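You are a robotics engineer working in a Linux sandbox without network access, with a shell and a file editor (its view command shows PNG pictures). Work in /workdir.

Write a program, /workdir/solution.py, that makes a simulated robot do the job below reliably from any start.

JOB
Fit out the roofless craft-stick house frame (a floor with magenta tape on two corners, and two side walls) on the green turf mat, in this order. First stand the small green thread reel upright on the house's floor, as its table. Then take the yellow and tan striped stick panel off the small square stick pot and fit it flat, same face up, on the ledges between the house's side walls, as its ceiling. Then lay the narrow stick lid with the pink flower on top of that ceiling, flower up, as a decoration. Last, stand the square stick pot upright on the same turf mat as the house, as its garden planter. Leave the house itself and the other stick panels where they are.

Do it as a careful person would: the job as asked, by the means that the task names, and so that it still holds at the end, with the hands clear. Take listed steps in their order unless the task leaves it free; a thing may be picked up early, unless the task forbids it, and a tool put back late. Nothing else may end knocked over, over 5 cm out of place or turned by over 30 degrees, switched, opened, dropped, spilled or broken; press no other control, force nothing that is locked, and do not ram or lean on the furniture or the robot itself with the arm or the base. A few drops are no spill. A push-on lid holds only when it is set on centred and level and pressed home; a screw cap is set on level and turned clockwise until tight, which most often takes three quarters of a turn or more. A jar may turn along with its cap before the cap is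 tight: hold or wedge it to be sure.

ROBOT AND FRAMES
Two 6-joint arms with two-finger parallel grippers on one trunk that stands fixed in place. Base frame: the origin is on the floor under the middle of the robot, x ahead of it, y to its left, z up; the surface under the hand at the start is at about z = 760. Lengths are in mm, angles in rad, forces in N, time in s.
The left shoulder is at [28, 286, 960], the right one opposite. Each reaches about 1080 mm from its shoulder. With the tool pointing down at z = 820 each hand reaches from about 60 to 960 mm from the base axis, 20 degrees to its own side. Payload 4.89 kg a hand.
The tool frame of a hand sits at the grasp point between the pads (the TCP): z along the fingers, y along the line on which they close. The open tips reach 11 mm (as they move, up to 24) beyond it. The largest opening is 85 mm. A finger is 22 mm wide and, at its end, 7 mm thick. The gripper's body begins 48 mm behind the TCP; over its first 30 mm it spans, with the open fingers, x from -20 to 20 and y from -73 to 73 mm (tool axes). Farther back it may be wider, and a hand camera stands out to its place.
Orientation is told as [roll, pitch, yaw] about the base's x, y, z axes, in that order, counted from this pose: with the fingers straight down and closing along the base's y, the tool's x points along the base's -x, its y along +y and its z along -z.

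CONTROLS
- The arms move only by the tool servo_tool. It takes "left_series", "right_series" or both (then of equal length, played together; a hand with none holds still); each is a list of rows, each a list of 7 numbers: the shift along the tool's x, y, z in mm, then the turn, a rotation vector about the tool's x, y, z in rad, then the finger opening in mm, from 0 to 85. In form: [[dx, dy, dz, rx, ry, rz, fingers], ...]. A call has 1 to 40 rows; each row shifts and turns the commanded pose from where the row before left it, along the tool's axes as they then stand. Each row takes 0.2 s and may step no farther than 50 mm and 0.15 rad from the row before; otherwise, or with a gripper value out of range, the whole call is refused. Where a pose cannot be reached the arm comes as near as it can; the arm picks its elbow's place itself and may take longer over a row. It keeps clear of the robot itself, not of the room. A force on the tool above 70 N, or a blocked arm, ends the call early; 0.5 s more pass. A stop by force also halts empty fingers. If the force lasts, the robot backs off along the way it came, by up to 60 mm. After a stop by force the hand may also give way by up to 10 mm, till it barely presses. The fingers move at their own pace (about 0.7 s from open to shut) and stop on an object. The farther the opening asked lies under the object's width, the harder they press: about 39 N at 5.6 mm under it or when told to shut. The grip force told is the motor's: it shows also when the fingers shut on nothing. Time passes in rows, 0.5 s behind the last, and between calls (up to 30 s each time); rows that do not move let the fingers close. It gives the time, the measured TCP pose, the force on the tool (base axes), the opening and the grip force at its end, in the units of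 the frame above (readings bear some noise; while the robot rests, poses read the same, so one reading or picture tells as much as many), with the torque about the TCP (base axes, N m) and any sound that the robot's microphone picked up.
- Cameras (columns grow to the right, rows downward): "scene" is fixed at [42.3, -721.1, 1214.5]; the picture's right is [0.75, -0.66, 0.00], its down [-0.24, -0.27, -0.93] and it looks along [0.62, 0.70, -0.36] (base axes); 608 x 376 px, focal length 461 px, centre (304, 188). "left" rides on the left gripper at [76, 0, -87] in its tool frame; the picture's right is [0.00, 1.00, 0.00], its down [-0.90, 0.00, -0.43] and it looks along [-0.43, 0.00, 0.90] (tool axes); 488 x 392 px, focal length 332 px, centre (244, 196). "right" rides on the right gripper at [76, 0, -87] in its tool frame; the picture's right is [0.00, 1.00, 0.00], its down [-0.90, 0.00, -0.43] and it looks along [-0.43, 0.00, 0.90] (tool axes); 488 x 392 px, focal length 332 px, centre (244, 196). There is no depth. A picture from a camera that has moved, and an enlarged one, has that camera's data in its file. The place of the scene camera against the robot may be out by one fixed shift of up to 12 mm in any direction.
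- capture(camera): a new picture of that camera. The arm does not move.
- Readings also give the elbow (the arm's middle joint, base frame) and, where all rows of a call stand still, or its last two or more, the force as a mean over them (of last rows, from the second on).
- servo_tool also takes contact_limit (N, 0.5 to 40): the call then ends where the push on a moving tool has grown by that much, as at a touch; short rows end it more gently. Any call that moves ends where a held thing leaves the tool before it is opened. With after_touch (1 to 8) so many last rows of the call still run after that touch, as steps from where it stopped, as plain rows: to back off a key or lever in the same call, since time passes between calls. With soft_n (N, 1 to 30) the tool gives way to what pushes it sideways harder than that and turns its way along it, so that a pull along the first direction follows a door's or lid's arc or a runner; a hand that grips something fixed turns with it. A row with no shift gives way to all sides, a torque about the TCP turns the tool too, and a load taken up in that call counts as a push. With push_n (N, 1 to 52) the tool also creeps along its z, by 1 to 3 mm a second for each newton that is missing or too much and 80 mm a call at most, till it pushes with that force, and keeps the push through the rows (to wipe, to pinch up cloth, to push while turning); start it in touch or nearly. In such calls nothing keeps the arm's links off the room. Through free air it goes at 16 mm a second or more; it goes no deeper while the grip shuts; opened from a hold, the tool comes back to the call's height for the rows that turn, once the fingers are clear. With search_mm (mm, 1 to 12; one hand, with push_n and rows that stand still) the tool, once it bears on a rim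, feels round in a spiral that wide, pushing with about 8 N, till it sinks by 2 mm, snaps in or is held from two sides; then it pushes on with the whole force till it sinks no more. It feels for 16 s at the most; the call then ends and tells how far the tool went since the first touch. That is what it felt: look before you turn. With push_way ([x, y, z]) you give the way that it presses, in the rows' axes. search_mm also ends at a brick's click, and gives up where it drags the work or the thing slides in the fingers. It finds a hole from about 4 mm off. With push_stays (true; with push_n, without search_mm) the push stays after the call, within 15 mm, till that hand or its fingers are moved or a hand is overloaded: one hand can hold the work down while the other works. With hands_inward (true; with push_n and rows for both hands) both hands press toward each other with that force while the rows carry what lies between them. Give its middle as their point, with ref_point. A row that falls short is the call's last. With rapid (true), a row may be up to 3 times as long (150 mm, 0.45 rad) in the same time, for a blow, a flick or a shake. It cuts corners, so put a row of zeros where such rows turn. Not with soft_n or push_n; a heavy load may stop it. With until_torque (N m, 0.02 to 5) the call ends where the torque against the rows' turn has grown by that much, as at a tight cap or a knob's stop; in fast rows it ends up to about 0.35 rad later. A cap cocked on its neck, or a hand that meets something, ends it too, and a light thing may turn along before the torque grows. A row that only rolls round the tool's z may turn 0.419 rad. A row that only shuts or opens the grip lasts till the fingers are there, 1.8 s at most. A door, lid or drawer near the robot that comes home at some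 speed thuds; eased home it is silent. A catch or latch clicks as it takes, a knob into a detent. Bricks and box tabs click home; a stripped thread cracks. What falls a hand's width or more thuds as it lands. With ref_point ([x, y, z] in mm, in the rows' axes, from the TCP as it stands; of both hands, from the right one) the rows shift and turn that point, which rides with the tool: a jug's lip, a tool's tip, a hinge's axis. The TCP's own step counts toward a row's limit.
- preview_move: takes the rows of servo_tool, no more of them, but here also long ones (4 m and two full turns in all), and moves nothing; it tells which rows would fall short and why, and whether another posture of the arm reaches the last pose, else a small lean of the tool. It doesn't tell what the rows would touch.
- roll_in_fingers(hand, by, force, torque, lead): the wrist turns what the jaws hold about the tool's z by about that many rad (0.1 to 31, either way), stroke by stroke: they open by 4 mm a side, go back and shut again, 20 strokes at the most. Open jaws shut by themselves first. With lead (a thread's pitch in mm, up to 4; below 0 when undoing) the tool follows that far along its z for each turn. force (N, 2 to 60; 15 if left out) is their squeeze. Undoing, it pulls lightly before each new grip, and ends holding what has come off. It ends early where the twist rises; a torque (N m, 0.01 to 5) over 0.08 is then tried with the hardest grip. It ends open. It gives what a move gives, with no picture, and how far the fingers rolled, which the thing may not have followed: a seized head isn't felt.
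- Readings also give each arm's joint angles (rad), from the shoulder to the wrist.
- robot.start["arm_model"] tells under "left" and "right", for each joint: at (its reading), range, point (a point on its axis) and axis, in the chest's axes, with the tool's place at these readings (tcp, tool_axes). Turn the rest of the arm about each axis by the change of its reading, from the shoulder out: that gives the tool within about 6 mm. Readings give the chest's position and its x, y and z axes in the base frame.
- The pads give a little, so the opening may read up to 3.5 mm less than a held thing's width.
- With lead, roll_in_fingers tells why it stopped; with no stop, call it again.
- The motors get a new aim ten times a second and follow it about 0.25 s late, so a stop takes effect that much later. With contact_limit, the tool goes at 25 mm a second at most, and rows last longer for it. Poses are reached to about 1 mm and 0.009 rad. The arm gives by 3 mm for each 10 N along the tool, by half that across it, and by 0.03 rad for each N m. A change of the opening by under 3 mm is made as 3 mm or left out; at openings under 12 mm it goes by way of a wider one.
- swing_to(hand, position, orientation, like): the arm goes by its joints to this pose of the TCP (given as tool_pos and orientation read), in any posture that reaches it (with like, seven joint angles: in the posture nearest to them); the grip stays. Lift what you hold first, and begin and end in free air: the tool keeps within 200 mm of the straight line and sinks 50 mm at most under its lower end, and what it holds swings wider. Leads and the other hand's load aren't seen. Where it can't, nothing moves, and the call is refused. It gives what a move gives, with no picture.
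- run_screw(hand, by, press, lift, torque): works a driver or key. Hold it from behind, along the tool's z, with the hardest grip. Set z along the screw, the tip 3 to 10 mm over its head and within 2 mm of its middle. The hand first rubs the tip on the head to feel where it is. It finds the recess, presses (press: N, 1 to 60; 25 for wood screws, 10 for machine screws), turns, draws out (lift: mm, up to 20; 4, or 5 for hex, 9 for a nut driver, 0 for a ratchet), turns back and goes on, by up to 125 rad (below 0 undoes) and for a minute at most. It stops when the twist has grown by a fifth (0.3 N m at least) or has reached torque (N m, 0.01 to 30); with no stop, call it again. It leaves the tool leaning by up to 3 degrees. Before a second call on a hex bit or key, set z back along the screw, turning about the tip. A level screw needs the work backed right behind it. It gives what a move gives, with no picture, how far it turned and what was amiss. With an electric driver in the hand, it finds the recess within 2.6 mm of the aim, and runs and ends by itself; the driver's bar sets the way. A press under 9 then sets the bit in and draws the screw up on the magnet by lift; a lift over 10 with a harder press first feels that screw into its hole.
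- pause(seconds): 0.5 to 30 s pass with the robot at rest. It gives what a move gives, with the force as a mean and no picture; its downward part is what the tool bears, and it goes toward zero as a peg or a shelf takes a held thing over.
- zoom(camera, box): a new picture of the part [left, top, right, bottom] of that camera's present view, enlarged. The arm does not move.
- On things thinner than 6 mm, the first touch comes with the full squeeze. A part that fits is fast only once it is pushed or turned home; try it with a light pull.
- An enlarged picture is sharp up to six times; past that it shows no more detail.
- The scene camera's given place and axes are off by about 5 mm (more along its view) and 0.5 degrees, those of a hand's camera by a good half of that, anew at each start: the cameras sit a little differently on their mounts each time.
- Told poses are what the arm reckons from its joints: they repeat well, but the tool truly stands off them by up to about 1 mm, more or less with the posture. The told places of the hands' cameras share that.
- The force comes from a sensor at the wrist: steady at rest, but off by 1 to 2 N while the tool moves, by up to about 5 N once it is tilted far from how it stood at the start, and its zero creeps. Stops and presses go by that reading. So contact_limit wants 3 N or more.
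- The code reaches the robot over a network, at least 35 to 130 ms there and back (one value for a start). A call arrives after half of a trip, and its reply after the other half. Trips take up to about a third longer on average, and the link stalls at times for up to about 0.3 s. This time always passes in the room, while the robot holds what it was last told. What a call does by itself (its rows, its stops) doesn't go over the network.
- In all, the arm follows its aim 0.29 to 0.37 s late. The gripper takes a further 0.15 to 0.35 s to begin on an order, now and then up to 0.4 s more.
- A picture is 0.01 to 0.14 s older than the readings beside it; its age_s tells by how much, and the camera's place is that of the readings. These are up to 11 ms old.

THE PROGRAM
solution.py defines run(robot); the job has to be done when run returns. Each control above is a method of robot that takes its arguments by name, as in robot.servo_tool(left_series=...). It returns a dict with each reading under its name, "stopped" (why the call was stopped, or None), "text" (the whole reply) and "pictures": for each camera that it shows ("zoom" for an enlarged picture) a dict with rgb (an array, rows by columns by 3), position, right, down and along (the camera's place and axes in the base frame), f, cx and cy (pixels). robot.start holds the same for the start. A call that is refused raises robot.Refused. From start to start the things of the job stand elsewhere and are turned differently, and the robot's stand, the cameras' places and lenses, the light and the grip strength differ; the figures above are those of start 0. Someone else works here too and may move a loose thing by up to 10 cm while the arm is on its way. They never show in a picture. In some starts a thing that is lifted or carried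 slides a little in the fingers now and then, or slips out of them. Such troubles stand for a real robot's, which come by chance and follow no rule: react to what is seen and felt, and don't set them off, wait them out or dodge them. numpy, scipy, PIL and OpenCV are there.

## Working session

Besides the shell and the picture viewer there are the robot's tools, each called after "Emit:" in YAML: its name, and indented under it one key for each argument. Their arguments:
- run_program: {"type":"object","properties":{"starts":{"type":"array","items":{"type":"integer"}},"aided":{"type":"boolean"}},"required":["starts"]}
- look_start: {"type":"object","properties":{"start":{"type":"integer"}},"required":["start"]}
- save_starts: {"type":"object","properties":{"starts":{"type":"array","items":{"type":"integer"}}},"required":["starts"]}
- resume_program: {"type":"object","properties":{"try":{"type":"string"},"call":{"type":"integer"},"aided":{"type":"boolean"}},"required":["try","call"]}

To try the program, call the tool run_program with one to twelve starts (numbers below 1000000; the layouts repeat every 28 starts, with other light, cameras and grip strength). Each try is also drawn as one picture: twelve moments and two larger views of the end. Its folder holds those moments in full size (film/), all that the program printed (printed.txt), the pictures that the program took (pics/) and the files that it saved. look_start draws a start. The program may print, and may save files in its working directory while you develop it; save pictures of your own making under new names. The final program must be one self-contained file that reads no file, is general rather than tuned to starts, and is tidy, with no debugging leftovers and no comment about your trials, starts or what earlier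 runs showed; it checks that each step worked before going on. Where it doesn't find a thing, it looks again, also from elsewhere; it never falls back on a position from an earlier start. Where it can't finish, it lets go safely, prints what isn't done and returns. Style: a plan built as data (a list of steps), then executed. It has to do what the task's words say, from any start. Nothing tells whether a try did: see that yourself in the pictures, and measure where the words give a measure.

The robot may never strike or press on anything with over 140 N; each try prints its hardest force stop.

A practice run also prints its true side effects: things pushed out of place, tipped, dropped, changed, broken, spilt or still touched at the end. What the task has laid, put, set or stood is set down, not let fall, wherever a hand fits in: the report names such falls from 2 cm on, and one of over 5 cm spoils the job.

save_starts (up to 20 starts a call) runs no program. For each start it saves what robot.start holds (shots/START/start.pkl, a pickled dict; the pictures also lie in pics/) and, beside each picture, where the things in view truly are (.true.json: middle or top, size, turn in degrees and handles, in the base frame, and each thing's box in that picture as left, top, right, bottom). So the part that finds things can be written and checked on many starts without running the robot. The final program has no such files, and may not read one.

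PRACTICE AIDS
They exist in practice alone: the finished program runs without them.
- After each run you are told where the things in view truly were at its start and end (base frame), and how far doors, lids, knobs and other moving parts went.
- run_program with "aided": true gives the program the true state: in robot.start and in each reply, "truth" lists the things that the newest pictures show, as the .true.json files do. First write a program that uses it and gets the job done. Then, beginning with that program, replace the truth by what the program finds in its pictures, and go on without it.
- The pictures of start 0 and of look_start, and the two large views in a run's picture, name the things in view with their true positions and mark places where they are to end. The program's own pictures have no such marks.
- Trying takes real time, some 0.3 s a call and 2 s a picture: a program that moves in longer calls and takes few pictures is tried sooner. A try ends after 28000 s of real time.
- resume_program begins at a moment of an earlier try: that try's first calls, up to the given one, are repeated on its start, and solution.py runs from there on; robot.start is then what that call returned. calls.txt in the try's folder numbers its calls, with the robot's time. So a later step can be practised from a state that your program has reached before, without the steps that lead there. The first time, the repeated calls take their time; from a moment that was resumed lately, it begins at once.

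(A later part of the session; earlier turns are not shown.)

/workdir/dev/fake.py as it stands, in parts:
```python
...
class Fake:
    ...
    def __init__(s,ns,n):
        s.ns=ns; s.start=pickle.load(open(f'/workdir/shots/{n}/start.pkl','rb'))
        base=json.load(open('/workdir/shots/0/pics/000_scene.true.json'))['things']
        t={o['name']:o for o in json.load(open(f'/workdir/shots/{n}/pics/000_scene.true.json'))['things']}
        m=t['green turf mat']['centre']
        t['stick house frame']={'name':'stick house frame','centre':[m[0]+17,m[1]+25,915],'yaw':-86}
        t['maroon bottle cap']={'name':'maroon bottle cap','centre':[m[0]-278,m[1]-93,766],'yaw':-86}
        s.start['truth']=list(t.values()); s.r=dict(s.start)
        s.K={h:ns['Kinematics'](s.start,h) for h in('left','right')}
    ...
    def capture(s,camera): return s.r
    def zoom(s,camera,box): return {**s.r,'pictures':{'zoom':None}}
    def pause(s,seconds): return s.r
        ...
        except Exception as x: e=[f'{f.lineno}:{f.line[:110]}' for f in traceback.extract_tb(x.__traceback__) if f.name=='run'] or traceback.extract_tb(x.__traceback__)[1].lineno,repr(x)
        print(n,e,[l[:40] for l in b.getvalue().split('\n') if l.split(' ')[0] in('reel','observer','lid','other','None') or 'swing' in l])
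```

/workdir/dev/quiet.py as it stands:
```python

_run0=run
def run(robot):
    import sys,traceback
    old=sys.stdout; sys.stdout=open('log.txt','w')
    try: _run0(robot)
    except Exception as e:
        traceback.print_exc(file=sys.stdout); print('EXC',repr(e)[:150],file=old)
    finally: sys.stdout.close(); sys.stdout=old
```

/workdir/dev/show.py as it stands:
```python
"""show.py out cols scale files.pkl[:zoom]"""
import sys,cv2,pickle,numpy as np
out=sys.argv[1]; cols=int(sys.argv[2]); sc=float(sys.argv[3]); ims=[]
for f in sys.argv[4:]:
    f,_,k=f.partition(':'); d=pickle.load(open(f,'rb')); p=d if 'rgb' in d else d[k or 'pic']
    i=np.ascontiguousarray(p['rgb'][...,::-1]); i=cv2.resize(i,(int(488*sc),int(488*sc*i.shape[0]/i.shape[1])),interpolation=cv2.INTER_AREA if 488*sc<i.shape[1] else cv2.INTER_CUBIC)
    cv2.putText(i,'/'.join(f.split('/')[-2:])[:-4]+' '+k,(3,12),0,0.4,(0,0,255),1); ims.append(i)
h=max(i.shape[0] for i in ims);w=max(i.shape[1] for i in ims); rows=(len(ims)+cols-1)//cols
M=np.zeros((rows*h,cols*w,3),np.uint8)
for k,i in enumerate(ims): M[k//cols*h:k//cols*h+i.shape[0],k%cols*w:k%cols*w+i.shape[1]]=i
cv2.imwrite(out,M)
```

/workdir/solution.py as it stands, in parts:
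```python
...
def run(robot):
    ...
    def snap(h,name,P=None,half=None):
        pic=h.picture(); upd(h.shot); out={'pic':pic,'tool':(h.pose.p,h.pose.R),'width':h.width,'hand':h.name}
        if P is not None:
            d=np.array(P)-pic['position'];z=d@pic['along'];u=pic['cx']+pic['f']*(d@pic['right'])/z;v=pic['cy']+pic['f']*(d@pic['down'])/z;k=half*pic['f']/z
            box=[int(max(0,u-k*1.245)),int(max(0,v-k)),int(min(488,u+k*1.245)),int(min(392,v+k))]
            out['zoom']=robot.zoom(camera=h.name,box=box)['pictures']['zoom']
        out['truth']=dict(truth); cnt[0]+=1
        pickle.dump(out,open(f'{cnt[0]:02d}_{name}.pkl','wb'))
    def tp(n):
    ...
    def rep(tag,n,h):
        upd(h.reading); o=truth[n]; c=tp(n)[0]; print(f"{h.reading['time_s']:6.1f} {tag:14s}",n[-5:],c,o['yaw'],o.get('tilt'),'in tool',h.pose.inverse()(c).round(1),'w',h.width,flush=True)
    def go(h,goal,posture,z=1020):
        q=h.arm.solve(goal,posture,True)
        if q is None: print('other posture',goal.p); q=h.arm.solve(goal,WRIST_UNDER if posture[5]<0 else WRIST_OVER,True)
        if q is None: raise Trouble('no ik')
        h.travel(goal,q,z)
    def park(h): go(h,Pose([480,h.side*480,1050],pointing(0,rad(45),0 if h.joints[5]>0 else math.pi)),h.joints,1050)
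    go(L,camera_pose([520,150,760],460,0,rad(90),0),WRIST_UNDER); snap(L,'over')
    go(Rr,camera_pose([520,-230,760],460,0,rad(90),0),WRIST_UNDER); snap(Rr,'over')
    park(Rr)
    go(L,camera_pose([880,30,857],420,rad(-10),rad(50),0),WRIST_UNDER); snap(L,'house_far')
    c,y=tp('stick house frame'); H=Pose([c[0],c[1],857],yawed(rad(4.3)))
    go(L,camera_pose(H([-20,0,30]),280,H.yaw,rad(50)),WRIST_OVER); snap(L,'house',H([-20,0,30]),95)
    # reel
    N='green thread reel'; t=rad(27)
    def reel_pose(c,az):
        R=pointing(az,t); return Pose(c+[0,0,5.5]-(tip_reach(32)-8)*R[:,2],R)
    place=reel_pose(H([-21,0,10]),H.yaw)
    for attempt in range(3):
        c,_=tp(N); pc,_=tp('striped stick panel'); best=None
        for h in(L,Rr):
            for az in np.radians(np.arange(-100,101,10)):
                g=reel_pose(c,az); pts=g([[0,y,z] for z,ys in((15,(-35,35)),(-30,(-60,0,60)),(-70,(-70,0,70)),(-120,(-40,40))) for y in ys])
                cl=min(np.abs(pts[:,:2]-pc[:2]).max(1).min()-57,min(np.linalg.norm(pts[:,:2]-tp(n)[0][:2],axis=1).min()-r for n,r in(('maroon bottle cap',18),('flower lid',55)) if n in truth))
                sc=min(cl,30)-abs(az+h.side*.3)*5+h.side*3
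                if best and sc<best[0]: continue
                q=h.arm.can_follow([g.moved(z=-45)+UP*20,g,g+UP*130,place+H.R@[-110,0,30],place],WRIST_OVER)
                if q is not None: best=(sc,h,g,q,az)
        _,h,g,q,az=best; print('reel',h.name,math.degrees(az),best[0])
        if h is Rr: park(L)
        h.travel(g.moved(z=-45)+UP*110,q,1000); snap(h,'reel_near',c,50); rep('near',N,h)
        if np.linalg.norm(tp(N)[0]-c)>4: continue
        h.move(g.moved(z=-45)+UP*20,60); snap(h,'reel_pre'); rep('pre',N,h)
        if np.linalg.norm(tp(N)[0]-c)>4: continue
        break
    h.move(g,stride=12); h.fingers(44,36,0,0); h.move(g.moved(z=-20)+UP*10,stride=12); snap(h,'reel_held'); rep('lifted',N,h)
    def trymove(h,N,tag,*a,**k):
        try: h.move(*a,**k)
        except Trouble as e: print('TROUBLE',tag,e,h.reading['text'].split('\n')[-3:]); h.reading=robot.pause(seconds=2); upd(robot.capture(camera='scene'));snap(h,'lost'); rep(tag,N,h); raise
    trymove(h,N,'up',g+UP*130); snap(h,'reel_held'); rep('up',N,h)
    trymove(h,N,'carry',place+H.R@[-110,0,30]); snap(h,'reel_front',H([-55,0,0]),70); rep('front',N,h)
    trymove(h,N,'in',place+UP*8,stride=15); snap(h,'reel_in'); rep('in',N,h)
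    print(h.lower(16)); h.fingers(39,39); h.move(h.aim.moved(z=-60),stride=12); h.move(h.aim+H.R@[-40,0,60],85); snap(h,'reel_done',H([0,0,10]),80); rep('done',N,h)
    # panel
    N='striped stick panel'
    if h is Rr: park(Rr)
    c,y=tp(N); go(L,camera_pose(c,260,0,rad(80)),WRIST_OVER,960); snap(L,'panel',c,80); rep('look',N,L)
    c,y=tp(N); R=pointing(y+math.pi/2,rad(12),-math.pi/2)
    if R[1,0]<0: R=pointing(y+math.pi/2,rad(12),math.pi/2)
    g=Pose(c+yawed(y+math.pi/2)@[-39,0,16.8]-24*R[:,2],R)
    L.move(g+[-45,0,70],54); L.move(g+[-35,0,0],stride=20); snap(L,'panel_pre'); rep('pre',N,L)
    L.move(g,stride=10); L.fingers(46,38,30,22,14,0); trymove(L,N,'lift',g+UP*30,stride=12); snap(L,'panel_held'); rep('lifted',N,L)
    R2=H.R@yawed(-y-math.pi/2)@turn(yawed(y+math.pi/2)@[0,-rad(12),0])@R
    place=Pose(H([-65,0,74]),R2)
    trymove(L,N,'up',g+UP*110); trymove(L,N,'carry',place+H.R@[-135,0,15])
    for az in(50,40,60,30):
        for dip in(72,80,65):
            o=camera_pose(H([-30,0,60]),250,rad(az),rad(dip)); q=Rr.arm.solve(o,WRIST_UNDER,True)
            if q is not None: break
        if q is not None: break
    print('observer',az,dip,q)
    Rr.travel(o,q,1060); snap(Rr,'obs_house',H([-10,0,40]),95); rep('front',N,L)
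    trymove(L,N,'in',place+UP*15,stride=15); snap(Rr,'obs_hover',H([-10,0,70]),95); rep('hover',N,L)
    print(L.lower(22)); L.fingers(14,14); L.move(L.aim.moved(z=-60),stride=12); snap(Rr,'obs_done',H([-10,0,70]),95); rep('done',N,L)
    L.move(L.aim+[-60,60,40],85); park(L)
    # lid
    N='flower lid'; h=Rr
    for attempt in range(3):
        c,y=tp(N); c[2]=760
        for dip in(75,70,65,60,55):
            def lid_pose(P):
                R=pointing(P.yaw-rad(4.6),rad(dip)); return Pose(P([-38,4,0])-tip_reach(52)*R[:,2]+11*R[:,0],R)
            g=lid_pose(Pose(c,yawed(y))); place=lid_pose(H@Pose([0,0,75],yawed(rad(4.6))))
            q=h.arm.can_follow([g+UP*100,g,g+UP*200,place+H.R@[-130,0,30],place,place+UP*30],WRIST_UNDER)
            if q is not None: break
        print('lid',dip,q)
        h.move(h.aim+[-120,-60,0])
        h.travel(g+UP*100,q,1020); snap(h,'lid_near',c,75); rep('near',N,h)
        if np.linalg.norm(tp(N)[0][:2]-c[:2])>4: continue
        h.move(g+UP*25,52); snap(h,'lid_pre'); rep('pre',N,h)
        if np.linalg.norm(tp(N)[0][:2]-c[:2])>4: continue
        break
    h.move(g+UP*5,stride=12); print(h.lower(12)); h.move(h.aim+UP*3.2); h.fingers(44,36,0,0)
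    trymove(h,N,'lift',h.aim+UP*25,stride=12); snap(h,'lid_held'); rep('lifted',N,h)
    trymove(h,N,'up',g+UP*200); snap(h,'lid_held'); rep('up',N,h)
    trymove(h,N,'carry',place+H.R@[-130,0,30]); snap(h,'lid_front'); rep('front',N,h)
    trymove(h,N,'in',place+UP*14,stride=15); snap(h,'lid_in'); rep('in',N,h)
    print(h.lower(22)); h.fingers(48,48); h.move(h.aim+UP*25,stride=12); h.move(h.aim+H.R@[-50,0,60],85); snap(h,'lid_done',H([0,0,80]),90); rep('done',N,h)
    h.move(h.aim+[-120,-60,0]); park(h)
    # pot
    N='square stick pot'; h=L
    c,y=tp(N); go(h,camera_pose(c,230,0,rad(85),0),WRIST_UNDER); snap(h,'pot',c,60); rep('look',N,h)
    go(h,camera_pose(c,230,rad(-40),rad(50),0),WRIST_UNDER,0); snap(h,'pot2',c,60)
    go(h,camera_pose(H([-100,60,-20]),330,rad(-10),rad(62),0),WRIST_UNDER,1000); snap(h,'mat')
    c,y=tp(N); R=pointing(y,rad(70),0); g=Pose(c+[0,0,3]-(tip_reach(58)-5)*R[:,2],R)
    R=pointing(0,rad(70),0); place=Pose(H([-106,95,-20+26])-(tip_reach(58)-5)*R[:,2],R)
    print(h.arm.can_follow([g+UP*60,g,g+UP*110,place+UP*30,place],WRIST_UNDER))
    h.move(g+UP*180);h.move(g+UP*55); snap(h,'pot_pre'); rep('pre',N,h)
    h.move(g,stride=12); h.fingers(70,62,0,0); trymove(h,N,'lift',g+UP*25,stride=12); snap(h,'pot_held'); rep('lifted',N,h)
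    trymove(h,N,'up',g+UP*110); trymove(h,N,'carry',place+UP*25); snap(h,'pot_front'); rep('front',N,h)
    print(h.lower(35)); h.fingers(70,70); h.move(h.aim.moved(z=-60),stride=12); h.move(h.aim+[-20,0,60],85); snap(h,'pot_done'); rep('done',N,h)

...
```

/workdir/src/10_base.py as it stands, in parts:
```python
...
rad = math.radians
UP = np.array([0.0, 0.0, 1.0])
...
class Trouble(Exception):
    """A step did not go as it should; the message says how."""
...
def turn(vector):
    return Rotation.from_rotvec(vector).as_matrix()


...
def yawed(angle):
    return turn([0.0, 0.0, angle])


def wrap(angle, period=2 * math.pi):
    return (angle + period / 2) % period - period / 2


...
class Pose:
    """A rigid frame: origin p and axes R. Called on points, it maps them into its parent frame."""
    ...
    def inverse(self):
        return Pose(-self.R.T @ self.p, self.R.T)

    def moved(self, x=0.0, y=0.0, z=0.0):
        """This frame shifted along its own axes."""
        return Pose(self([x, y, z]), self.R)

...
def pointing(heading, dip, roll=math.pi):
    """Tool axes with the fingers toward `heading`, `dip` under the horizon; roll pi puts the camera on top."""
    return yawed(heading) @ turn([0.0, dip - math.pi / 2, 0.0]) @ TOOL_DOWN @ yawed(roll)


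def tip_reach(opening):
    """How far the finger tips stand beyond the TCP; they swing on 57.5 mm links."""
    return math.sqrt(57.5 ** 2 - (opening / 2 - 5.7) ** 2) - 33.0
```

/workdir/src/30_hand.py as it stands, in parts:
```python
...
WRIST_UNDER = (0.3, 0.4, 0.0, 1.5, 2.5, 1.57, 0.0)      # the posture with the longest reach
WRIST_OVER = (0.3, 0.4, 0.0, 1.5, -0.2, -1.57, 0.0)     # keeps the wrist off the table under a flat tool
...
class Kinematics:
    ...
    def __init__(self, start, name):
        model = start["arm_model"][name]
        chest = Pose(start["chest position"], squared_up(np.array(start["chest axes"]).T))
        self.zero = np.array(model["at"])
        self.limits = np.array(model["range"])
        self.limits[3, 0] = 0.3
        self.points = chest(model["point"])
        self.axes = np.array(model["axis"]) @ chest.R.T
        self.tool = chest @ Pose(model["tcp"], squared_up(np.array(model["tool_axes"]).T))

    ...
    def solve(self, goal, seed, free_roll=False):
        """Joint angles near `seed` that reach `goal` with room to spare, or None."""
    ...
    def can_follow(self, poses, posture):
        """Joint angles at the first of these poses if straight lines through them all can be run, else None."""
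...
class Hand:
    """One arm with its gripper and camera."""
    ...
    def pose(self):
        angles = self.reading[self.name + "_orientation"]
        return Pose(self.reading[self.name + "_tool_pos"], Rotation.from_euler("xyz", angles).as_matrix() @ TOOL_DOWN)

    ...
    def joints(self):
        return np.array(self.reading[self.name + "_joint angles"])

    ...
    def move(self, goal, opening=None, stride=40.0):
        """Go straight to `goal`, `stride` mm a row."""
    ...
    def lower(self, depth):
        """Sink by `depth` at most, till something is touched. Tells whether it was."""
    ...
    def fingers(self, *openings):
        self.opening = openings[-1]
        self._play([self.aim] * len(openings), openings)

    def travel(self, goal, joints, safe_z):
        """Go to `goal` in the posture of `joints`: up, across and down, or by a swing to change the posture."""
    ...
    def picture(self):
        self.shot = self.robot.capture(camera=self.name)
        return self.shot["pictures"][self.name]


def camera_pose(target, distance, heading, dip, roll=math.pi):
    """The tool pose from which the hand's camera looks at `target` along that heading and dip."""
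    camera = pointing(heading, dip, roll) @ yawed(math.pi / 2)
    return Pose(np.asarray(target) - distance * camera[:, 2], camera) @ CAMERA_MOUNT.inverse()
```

View /workdir/view/a.png

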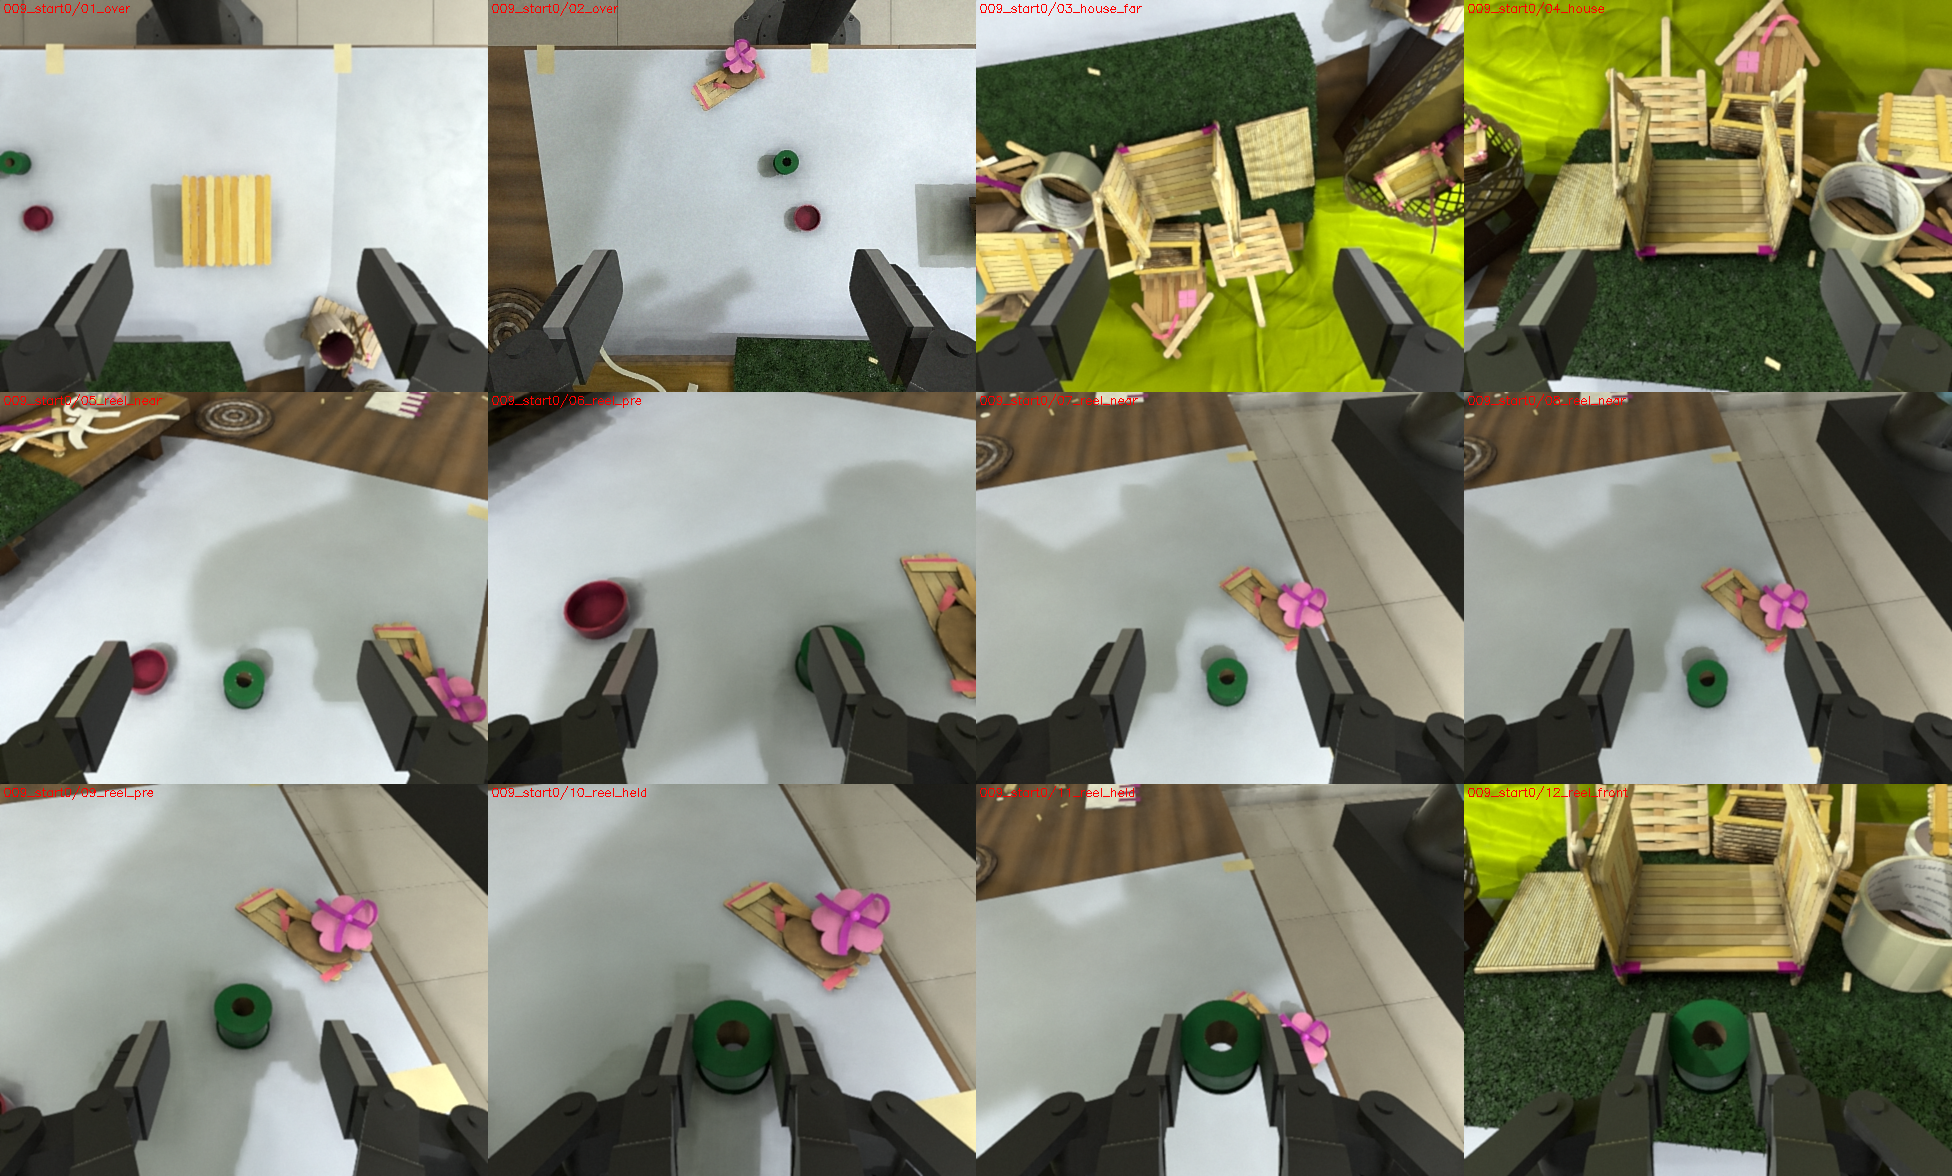

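View /workdir/view/b.png

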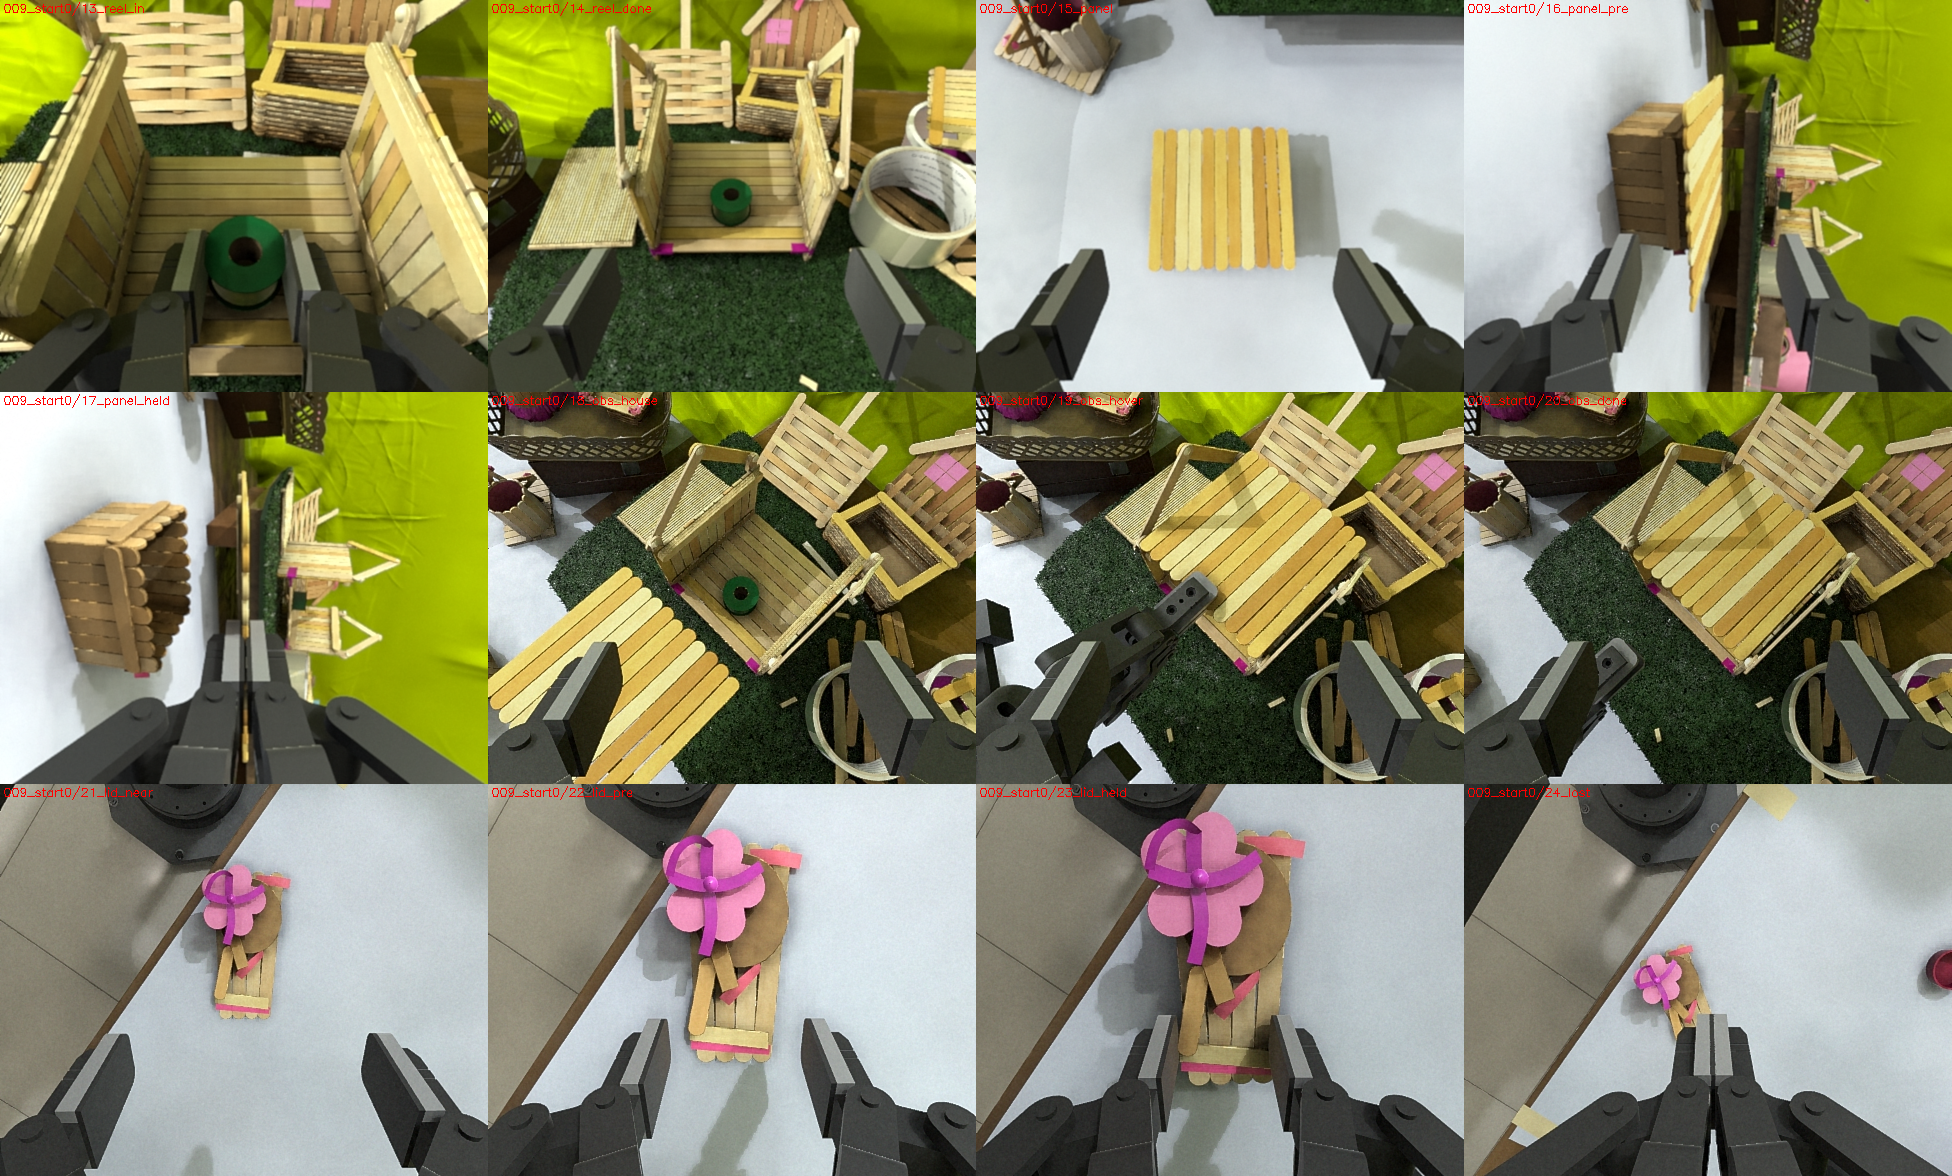

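```bash
cd /workdir && cat > dev/aided2.py <<'EOF'
import pickle
def run(robot):
    L,Rr=Hand(robot,'left'),Hand(robot,'right'); truth={}
    def upd(r):
        for o in r.get('truth',[]): truth[o['name']]=o
    upd(robot.start)
    cnt=[0]
    def snap(h,name,P=None,half=None):
        pic=h.picture(); upd(h.shot); out={'pic':pic,'tool':(h.pose.p,h.pose.R),'width':h.width,'hand':h.name}
        if P is not None:
            d=np.array(P)-pic['position'];z=d@pic['along'];u=pic['cx']+pic['f']*(d@pic['right'])/z;v=pic['cy']+pic['f']*(d@pic['down'])/z;k=half*pic['f']/z
            box=[int(max(0,u-k*1.245)),int(max(0,v-k)),int(min(488,u+k*1.245)),int(min(392,v+k))]
            out['zoom']=robot.zoom(camera=h.name,box=box)['pictures']['zoom']
        out['truth']=dict(truth); cnt[0]+=1
        pickle.dump(out,open(f'{cnt[0]:02d}_{name}.pkl','wb'))
    def tp(n):
        o=truth[n]; return np.array(o.get('centre',o.get('top')),float),rad(o['yaw'])
    def rep(tag,n,h):
        upd(h.reading); o=truth[n]; c=tp(n)[0]; print(f"{h.reading['time_s']:6.1f} {tag:14s}",n[-5:],c,o['yaw'],o.get('tilt'),'in tool',h.pose.inverse()(c).round(1),'w',h.width,flush=True)
    def go(h,goal,posture,z=1020):
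        q=h.arm.solve(goal,posture,True)
        if q is None: print('other posture',goal.p); q=h.arm.solve(goal,WRIST_UNDER if posture[5]<0 else WRIST_OVER,True)
        if q is None: raise Trouble('no ik')
        h.travel(goal,q,z)
    def park(h): go(h,Pose([480,h.side*480,1050],pointing(0,rad(45),0 if h.joints[5]>0 else math.pi)),h.joints,1050)
    class Lost(Exception): pass
    def trymove(h,N,tag,*a,**k):
        try: h.move(*a,**k)
        except Trouble as e:
            print('TROUBLE',tag,e,'at',h.pose.p); h.reading=robot.pause(seconds=2); upd(robot.capture(camera='scene'));snap(h,'lost'); rep(tag,N,h)
            if 'left the tool' in str(e): h.fingers(85); raise Lost()
            raise
    go(L,camera_pose([520,150,760],460,0,rad(90),0),WRIST_UNDER); snap(L,'over')
    go(Rr,camera_pose([520,-230,760],460,0,rad(90),0),WRIST_UNDER); snap(Rr,'over')
    park(Rr)
    go(L,camera_pose([880,30,857],420,rad(-10),rad(50),0),WRIST_UNDER); snap(L,'house_far')
    c,y=tp('stick house frame'); H=Pose([c[0],c[1],857],yawed(rad(4.3)))
    go(L,camera_pose(H([-20,0,30]),280,H.yaw,rad(50)),WRIST_OVER); snap(L,'house',H([-20,0,30]),95)
    def reel():
        N='green thread reel'; t=rad(27)
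        def reel_pose(c,az):
            R=pointing(az,t); return Pose(c+[0,0,5.5]-(tip_reach(32)-8)*R[:,2],R)
        place=reel_pose(H([-21,0,10]),H.yaw)
        if (truth[N].get('tilt') or 0)%180>10: raise Trouble('reel tipped')
        for attempt in range(4):
            c,_=tp(N); pc,_=tp('striped stick panel'); best=None
            for h in(L,Rr):
                for az in np.radians(np.arange(-100,101,10)):
                    g=reel_pose(c,az); pts=g([[0,y,z] for z,ys in((15,(-35,35)),(-30,(-60,0,60)),(-70,(-70,0,70)),(-120,(-40,40))) for y in ys])
                    cl=min(np.abs(pts[:,:2]-pc[:2]).max(1).min()-57,min(np.linalg.norm(pts[:,:2]-tp(n)[0][:2],axis=1).min()-r for n,r in(('maroon bottle cap',18),('flower lid',55)) if n in truth))
                    sc=min(cl,30)-abs(az+h.side*.3)*5+h.side*3
                    if best and sc<best[0]: continue
                    q=h.arm.can_follow([g.moved(z=-45)+UP*190,g.moved(z=-45)+UP*20,g,g+UP*130,place+H.R@[-110,0,30],place],WRIST_OVER)
                    if q is not None: best=(sc,h,g,q,az)
            _,h,g,q,az=best; print('reel',h.name,math.degrees(az),best[0])
            park(L if h is Rr else Rr) if h is Rr or Rr.aim.p[1]>-400 else 0
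            h.travel(g.moved(z=-45)+UP*110,q,960); snap(h,'reel_near',c,50); rep('near',N,h)
            if np.linalg.norm(tp(N)[0]-c)>4: continue
            h.move(g.moved(z=-45)+UP*20,60); snap(h,'reel_pre'); rep('pre',N,h)
            if np.linalg.norm(tp(N)[0]-c)>4: h.reading=robot.pause(seconds=1); snap(h,'reel_pre'); continue
            break
        h.move(g,stride=12); h.fingers(44,36,0,0); trymove(h,N,'lift',g.moved(z=-20)+UP*10,stride=12); snap(h,'reel_held'); rep('lifted',N,h)
        trymove(h,N,'up',g+UP*130); snap(h,'reel_held'); rep('up',N,h)
        trymove(h,N,'carry',place+H.R@[-110,0,30]); snap(h,'reel_front',H([-55,0,0]),70); rep('front',N,h)
        trymove(h,N,'in',place+UP*8,stride=15); snap(h,'reel_in'); rep('in',N,h)
        print(h.lower(16)); h.fingers(39,39); h.move(h.aim.moved(z=-60),stride=12); h.move(h.aim+H.R@[-40,0,60],85); snap(h,'reel_done',H([0,0,10]),80); rep('done',N,h)
        if h is Rr: park(Rr)
    def panel():
        N='striped stick panel'
        if tp(N)[0][2]<800: raise Trouble('panel fell')
        for attempt in range(3):
            c,y=tp(N); go(L,camera_pose(c,260,0,rad(80)),WRIST_OVER,960); snap(L,'panel',c,80); rep('look',N,L)
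            c,y=tp(N); y=wrap(y+math.pi/2,math.pi)-math.pi/2; R=pointing(y+math.pi/2,rad(12),-math.pi/2)
            if R[1,0]<0: R=pointing(y+math.pi/2,rad(12),math.pi/2)
            g=Pose(c+yawed(y+math.pi/2)@[-39,0,16.8]-24*R[:,2],R)
            L.move(g+[-45,0,70],54); L.move(g+[-35,0,0],stride=20); snap(L,'panel_pre'); rep('pre',N,L)
            if np.linalg.norm(tp(N)[0]-c)<4: break
        L.move(g,stride=10); L.fingers(46,38,30,22,14,0); trymove(L,N,'lift',g+UP*30,stride=12); snap(L,'panel_held'); rep('lifted',N,L)
        R2=H.R@yawed(-y-math.pi/2)@turn(yawed(y+math.pi/2)@[0,-rad(12),0])@R
        place=Pose(H([-66,0,74]),R2)
        trymove(L,N,'up',g+UP*110); trymove(L,N,'carry',place+H.R@[-135,0,15])
        for az in(50,40,60,30):
            for dip in(72,80,65):
                o=camera_pose(H([-30,0,60]),250,rad(az),rad(dip)); q=Rr.arm.solve(o,WRIST_UNDER,True)
                if q is not None: break
            if q is not None: break
        print('observer',az,dip,q)
        Rr.travel(o,q,1060); snap(Rr,'obs_house',H([-10,0,40]),95); rep('front',N,L); snap(L,'panel_front')
        trymove(L,N,'in',place+UP*15,stride=15); snap(Rr,'obs_hover',H([-10,0,70]),95); rep('hover',N,L)
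        print(L.lower(22)); L.fingers(14,14); L.move(L.aim.moved(z=-60),stride=12); snap(Rr,'obs_done',H([-10,0,70]),95); rep('done',N,L)
        L.move(L.aim+[-60,60,40],85); park(L); Rr.move(Rr.aim+[-120,-60,0])
    def lid():
        N='flower lid'; h=Rr
        if (truth[N].get('tilt') or 0)>10: raise Trouble('lid tipped')
        for attempt in range(4):
            c,y=tp(N); c[2]-=13
            for dip in(75,70,65,60,55):
                def lid_pose(P):
                    R=pointing(P.yaw-rad(4.6),rad(dip)); return Pose(P([-38,4,0])-tip_reach(52)*R[:,2]+11*R[:,0],R)
                g=lid_pose(Pose(c,yawed(y))); place=lid_pose(H@Pose([0,0,75],yawed(rad(4.6))))
                q=h.arm.can_follow([g+UP*100,g,g+UP*200,place+H.R@[-130,0,30],place,place+UP*30],WRIST_UNDER)
                if q is not None: break
            print('lid',dip,q)
            h.travel(g+UP*100,q,1020 if attempt==0 else 0); snap(h,'lid_near',c,75); rep('near',N,h)
            if np.linalg.norm(tp(N)[0][:2]-c[:2])>4: continue
            h.move(g+UP*25,52); snap(h,'lid_pre'); rep('pre',N,h)
            if np.linalg.norm(tp(N)[0][:2]-c[:2])>4: h.reading=robot.pause(seconds=1); snap(h,'lid_pre'); continue
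            break
        h.move(g+UP*5,stride=12); print(h.lower(12)); h.move(h.aim+UP*3.2); h.fingers(44,36,0,0)
        trymove(h,N,'lift',h.aim+UP*25,stride=12); snap(h,'lid_held'); rep('lifted',N,h)
        trymove(h,N,'up',g+UP*200); snap(h,'lid_held'); rep('up',N,h)
        trymove(h,N,'carry',place+H.R@[-130,0,30]); snap(h,'lid_front'); rep('front',N,h)
        trymove(h,N,'in',place+UP*14,stride=15); snap(h,'lid_in'); rep('in',N,h)
        print(h.lower(22)); h.fingers(48,48); h.move(h.aim+UP*25,stride=12); h.move(h.aim+H.R@[-50,0,60],85); snap(h,'lid_done',H([0,0,80]),90); rep('done',N,h)
        h.move(h.aim+[-120,-60,0]); park(h)
    def pot():
        N='square stick pot'; h=L
        if (truth[N].get('tilt') or 0)>10: raise Trouble('pot tipped')
        c,y=tp(N); go(h,camera_pose(c,230,0,rad(85),0),WRIST_UNDER); snap(h,'pot',c,60); rep('look',N,h)
        go(h,camera_pose(c,230,rad(-40),rad(50),0),WRIST_UNDER,0); snap(h,'pot2',c,60)
        go(h,camera_pose(H([-100,60,-20]),330,rad(-10),rad(62),0),WRIST_UNDER,1000); snap(h,'mat')
        for attempt in range(4):
            c,y=tp(N); R=pointing(y,rad(70),0); g=Pose(c+[0,0,3]-(tip_reach(58)-5)*R[:,2],R)
            R=pointing(0,rad(70),0); place=Pose(H([-106,95,-20+26])-(tip_reach(58)-5)*R[:,2],R)
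            print(h.arm.can_follow([g+UP*60,g,g+UP*110,place+UP*30,place],WRIST_UNDER))
            h.move(g+UP*180);h.move(g+UP*55); snap(h,'pot_pre'); rep('pre',N,h)
            if np.linalg.norm(tp(N)[0][:2]-c[:2])<4: break
        h.move(g,stride=12); h.fingers(70,62,0,0); trymove(h,N,'lift',g+UP*25,stride=12); snap(h,'pot_held'); rep('lifted',N,h)
        trymove(h,N,'up',g+UP*110); trymove(h,N,'carry',place+UP*25); snap(h,'pot_front'); rep('front',N,h)
        print(h.lower(35)); h.fingers(70,70); h.move(h.aim.moved(z=-60),stride=12); h.move(h.aim+[-20,0,60],85); snap(h,'pot_done'); rep('done',N,h)
    for step in(reel,panel,lid,pot):
        for k in range(3):
            try: step(); break
            except Lost: pass
EOF
cat src/10_base.py src/30_hand.py dev/aided2.py dev/quiet.py > solution.py && python dev/fake.py 0 1 2 3 23 24 | cut -c1-400
```

```text
0 ok []
1 ok []
2 ok []
3 ok []
23 ok []
24 ok []
```

Emit:
run_program:
  starts: [0]
  aided: true

```text
start 0: the program ran to its end; ended at 172 s after 131 calls; force stops 1, the hardest at 70 N; side effects: none; picture: runs/010_start0/film.png
truly, at the start (base frame, mm): green thread reel middle [475.0, -159.0, 770.0], turned 108.0 degrees; house frame floor top [845.0, -12.0, 857.0], turned -86.0 degrees; striped stick panel middle [552.0, 130.0, 807.0], turned -90.0 degrees; house frame ledges top [845.0, -12.0, 928.0], turned -86.0 degrees; flower lid middle [361.0, -237.0, 773.0], turned 131.0 degrees; top of the striped panel top [552.0, 130.0, 809.0], turned -90.0 degrees; square stick pot middle [551.0, 130.0, 783.0], turned -90.0 degrees; green turf mat middle [828.0, -37.0, 833.0], turned -90.0 degrees; roof panel middle [922.0, -241.0, 895.0], turned -109.0 degrees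; white tape liner middle [735.0, -343.0, 832.0], its own corners [[741.0, -319.0, 831.0], [699.0, -392.0, 829.0], [718.0, -377.0, 831.0], [777.0, -305.0, 837.0]], 100% lying open; white tape liner middle [787.0, -268.0, 838.0], its own corners [[787.0, -234.0, 837.0], [770.0, -296.0, 836.0], [792.0, -279.0, 838.0], [793.0, -232.0, 838.0]], 100% lying open; white tape liner middle [771.0, -309.0, 834.0], its own corners [[741.0, -272.0, 834.0], [791.0, -351.0, 830.0], [801.0, -346.0, 833.0], [764.0, -284.0, 839.0]], 100% lying open; craft stick middle [805.0, -252.0, 840.0], turned -168.0 degrees; craft stick middle [802.0, -241.0, 838.0], turned -81.0 degrees; craft stick middle [795.0, -291.0, 831.0], turned -40.0 degrees; craft stick middle [818.0, -263.0, 838.0], turned -137.0 degrees
truly, at the end (base frame, mm): green thread reel middle [824.0, -15.0, 867.0], turned -147.0 degrees; house frame floor top [845.0, -12.0, 857.0], turned -86.0 degrees; striped stick panel middle [844.0, -13.0, 930.0], turned -86.0 degrees; house frame ledges top [845.0, -12.0, 928.0], turned -86.0 degrees; flower lid middle [849.0, -28.0, 945.0], turned 17.0 degrees; top of the striped panel top [844.0, -13.0, 932.0], turned -86.0 degrees; square stick pot middle [730.0, 76.0, 860.0], turned 1.0 degrees; green turf mat middle [828.0, -37.0, 833.0], turned -90.0 degrees; roof panel middle [922.0, -241.0, 895.0], turned -109.0 degrees; stick house frame middle [845.0, -12.0, 915.0], turned -86.0 degrees; wood chip middle [710.0, -70.0, 838.0], turned -115.0 degrees; skewer panel middle [847.0, 107.0, 840.0], turned -83.0 degrees; wood chip middle [800.0, -110.0, 838.0], turned -15.0 degrees; pen stand with a star middle [709.0, 292.0, 802.0], turned -114.0 degrees; wide tape roll middle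 [835.0, -153.0, 864.0], turned -90.0 degrees; stick stand with bows middle [885.0, 262.0, 896.0], turned -90.0 degrees
truly, parts that move: bead box lid turns from 0 (shut) to 150 (open) degrees: -0 at the start, -0 to -0 on the way, -0 at the end
```

```bash
cd /workdir && R=runs/010_start0; cat $R/log.txt | tail -42; python dev/show.py view/a.png 4 1 $(ls $R/*.pkl | tail -16)
```

```text
other posture [ 480. -480. 1050.]
reel left -59.99999999999999 27.547960544022068
  21.3 near            reel [ 475. -159.  770.] 108.0 0 in tool [-103.7   -0.3  112.7] w 85.2
  22.8 pre             reel [ 422. -180.  770.] 109.0 0 in tool [-25.8  56.2  64.9] w 60.4
reel left -100.0 4.764379884760584
  28.9 near            reel [ 416. -183.  770.] 109.0 0 in tool [-102.1   -0.7  113.1] w 60.4
  30.3 pre             reel [ 416. -183.  770.] 109.0 0 in tool [-22.8  -0.1  71.9] w 60.4
  35.9 lifted          reel [ 419. -165.  789.] 109.0 0 in tool [-5.2  0.1 18. ] w 32.0
  37.2 up              reel [ 416. -183.  901.] 109.0 0 in tool [-4.4  0.  18.1] w 32.0
  41.0 front           reel [715. -22. 898.] -147.0 0 in tool [-4.3 -0.1 18.2] w 32.0
  43.4 in              reel [824. -14. 876.] -147.0 0 in tool [-4.5 -0.7 17.8] w 32.0
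True
  50.6 done            reel [824. -14. 867.] -147.0 0 in tool [-40.4  -0.3 140.2] w 84.8
  53.7 look           panel [552. 130. 807.] -90.0 2 in tool [-36.9   0.2 147.3] w 84.8
  59.8 pre            panel [552. 130. 807.] -90.0 2 in tool [-0.2 -0.7 99.9] w 54.1
  65.0 lifted         panel [553. 130. 844.] -90.0 12 in tool [-0.4 -1.5 65.4] w 2.0
observer 50 72 [0.1444265  0.48240211 0.         1.56407243 2.66333969 1.09438856
 2.56757401]
  68.2 front          panel [710. -23. 944.] -86.0 0 in tool [-0.1 -1.3 65.4] w 2.0
  78.1 hover          panel [844. -13. 944.] -86.0 0 in tool [-0.9 -1.9 64.8] w 2.0
True
  84.5 done           panel [844. -13. 930.] -86.0 0 in tool [ -0.9  -1.1 125. ] w 13.9
lid 75 [-0.08014694 -0.13026052  0.          2.3837021   2.07946856  1.3742744
  0.83796366]
  98.7 near           r lid [ 361. -237.  773.] 131.0 0 in tool [  4.2   1.2 114.7] w 85.2
 100.6 pre            r lid [ 361. -237.  773.] 131.0 0 in tool [23.2  1.2 41.7] w 52.4
True
 107.4 lifted         r lid [ 370. -227.  798.] 139.0 0 in tool [29.9 15.5 25.8] w 7.7
 109.1 up             r lid [ 371. -227.  965.] 139.0 0 in tool [29.8 15.4 25.7] w 7.7
 116.3 front          r lid [719. -37. 962.] 17.0 5 in tool [28.4 16.3 30.1] w 7.7
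 118.8 in             r lid [849. -27. 948.] 17.0 3 in tool [29.  16.5 28.8] w 7.7
True
 125.5 done           r lid [849. -28. 945.] 17.0 0 in tool [ 56.3  17.8 120.6] w 85.2
other posture [ 480. -480. 1050.]
 140.7 look           k pot [551. 130. 783.] -90.0 0 in tool [-2.300e+01  1.000e-01  1.203e+02] w 85.2
[ 0.13482356  0.33278642  0.          2.03146968  2.41338898  1.22489862
 -1.4271175 ]
 152.1 pre            k pot [551. 130. 783.] -90.0 0 in tool [19.7  0.4 68.3] w 85.2
 157.8 lifted         k pot [551. 130. 808.] -90.0 0 in tool [ 0.9  0.2 17.2] w 55.6
 162.4 front          k pot [730.  76. 884.] 1.0 0 in tool [ 3.6  1.1 17.6] w 55.6
True
 171.8 done           k pot [730.  76. 860.] 1.0 0 in tool [  4.1   1.9 140.4] w 85.2
```

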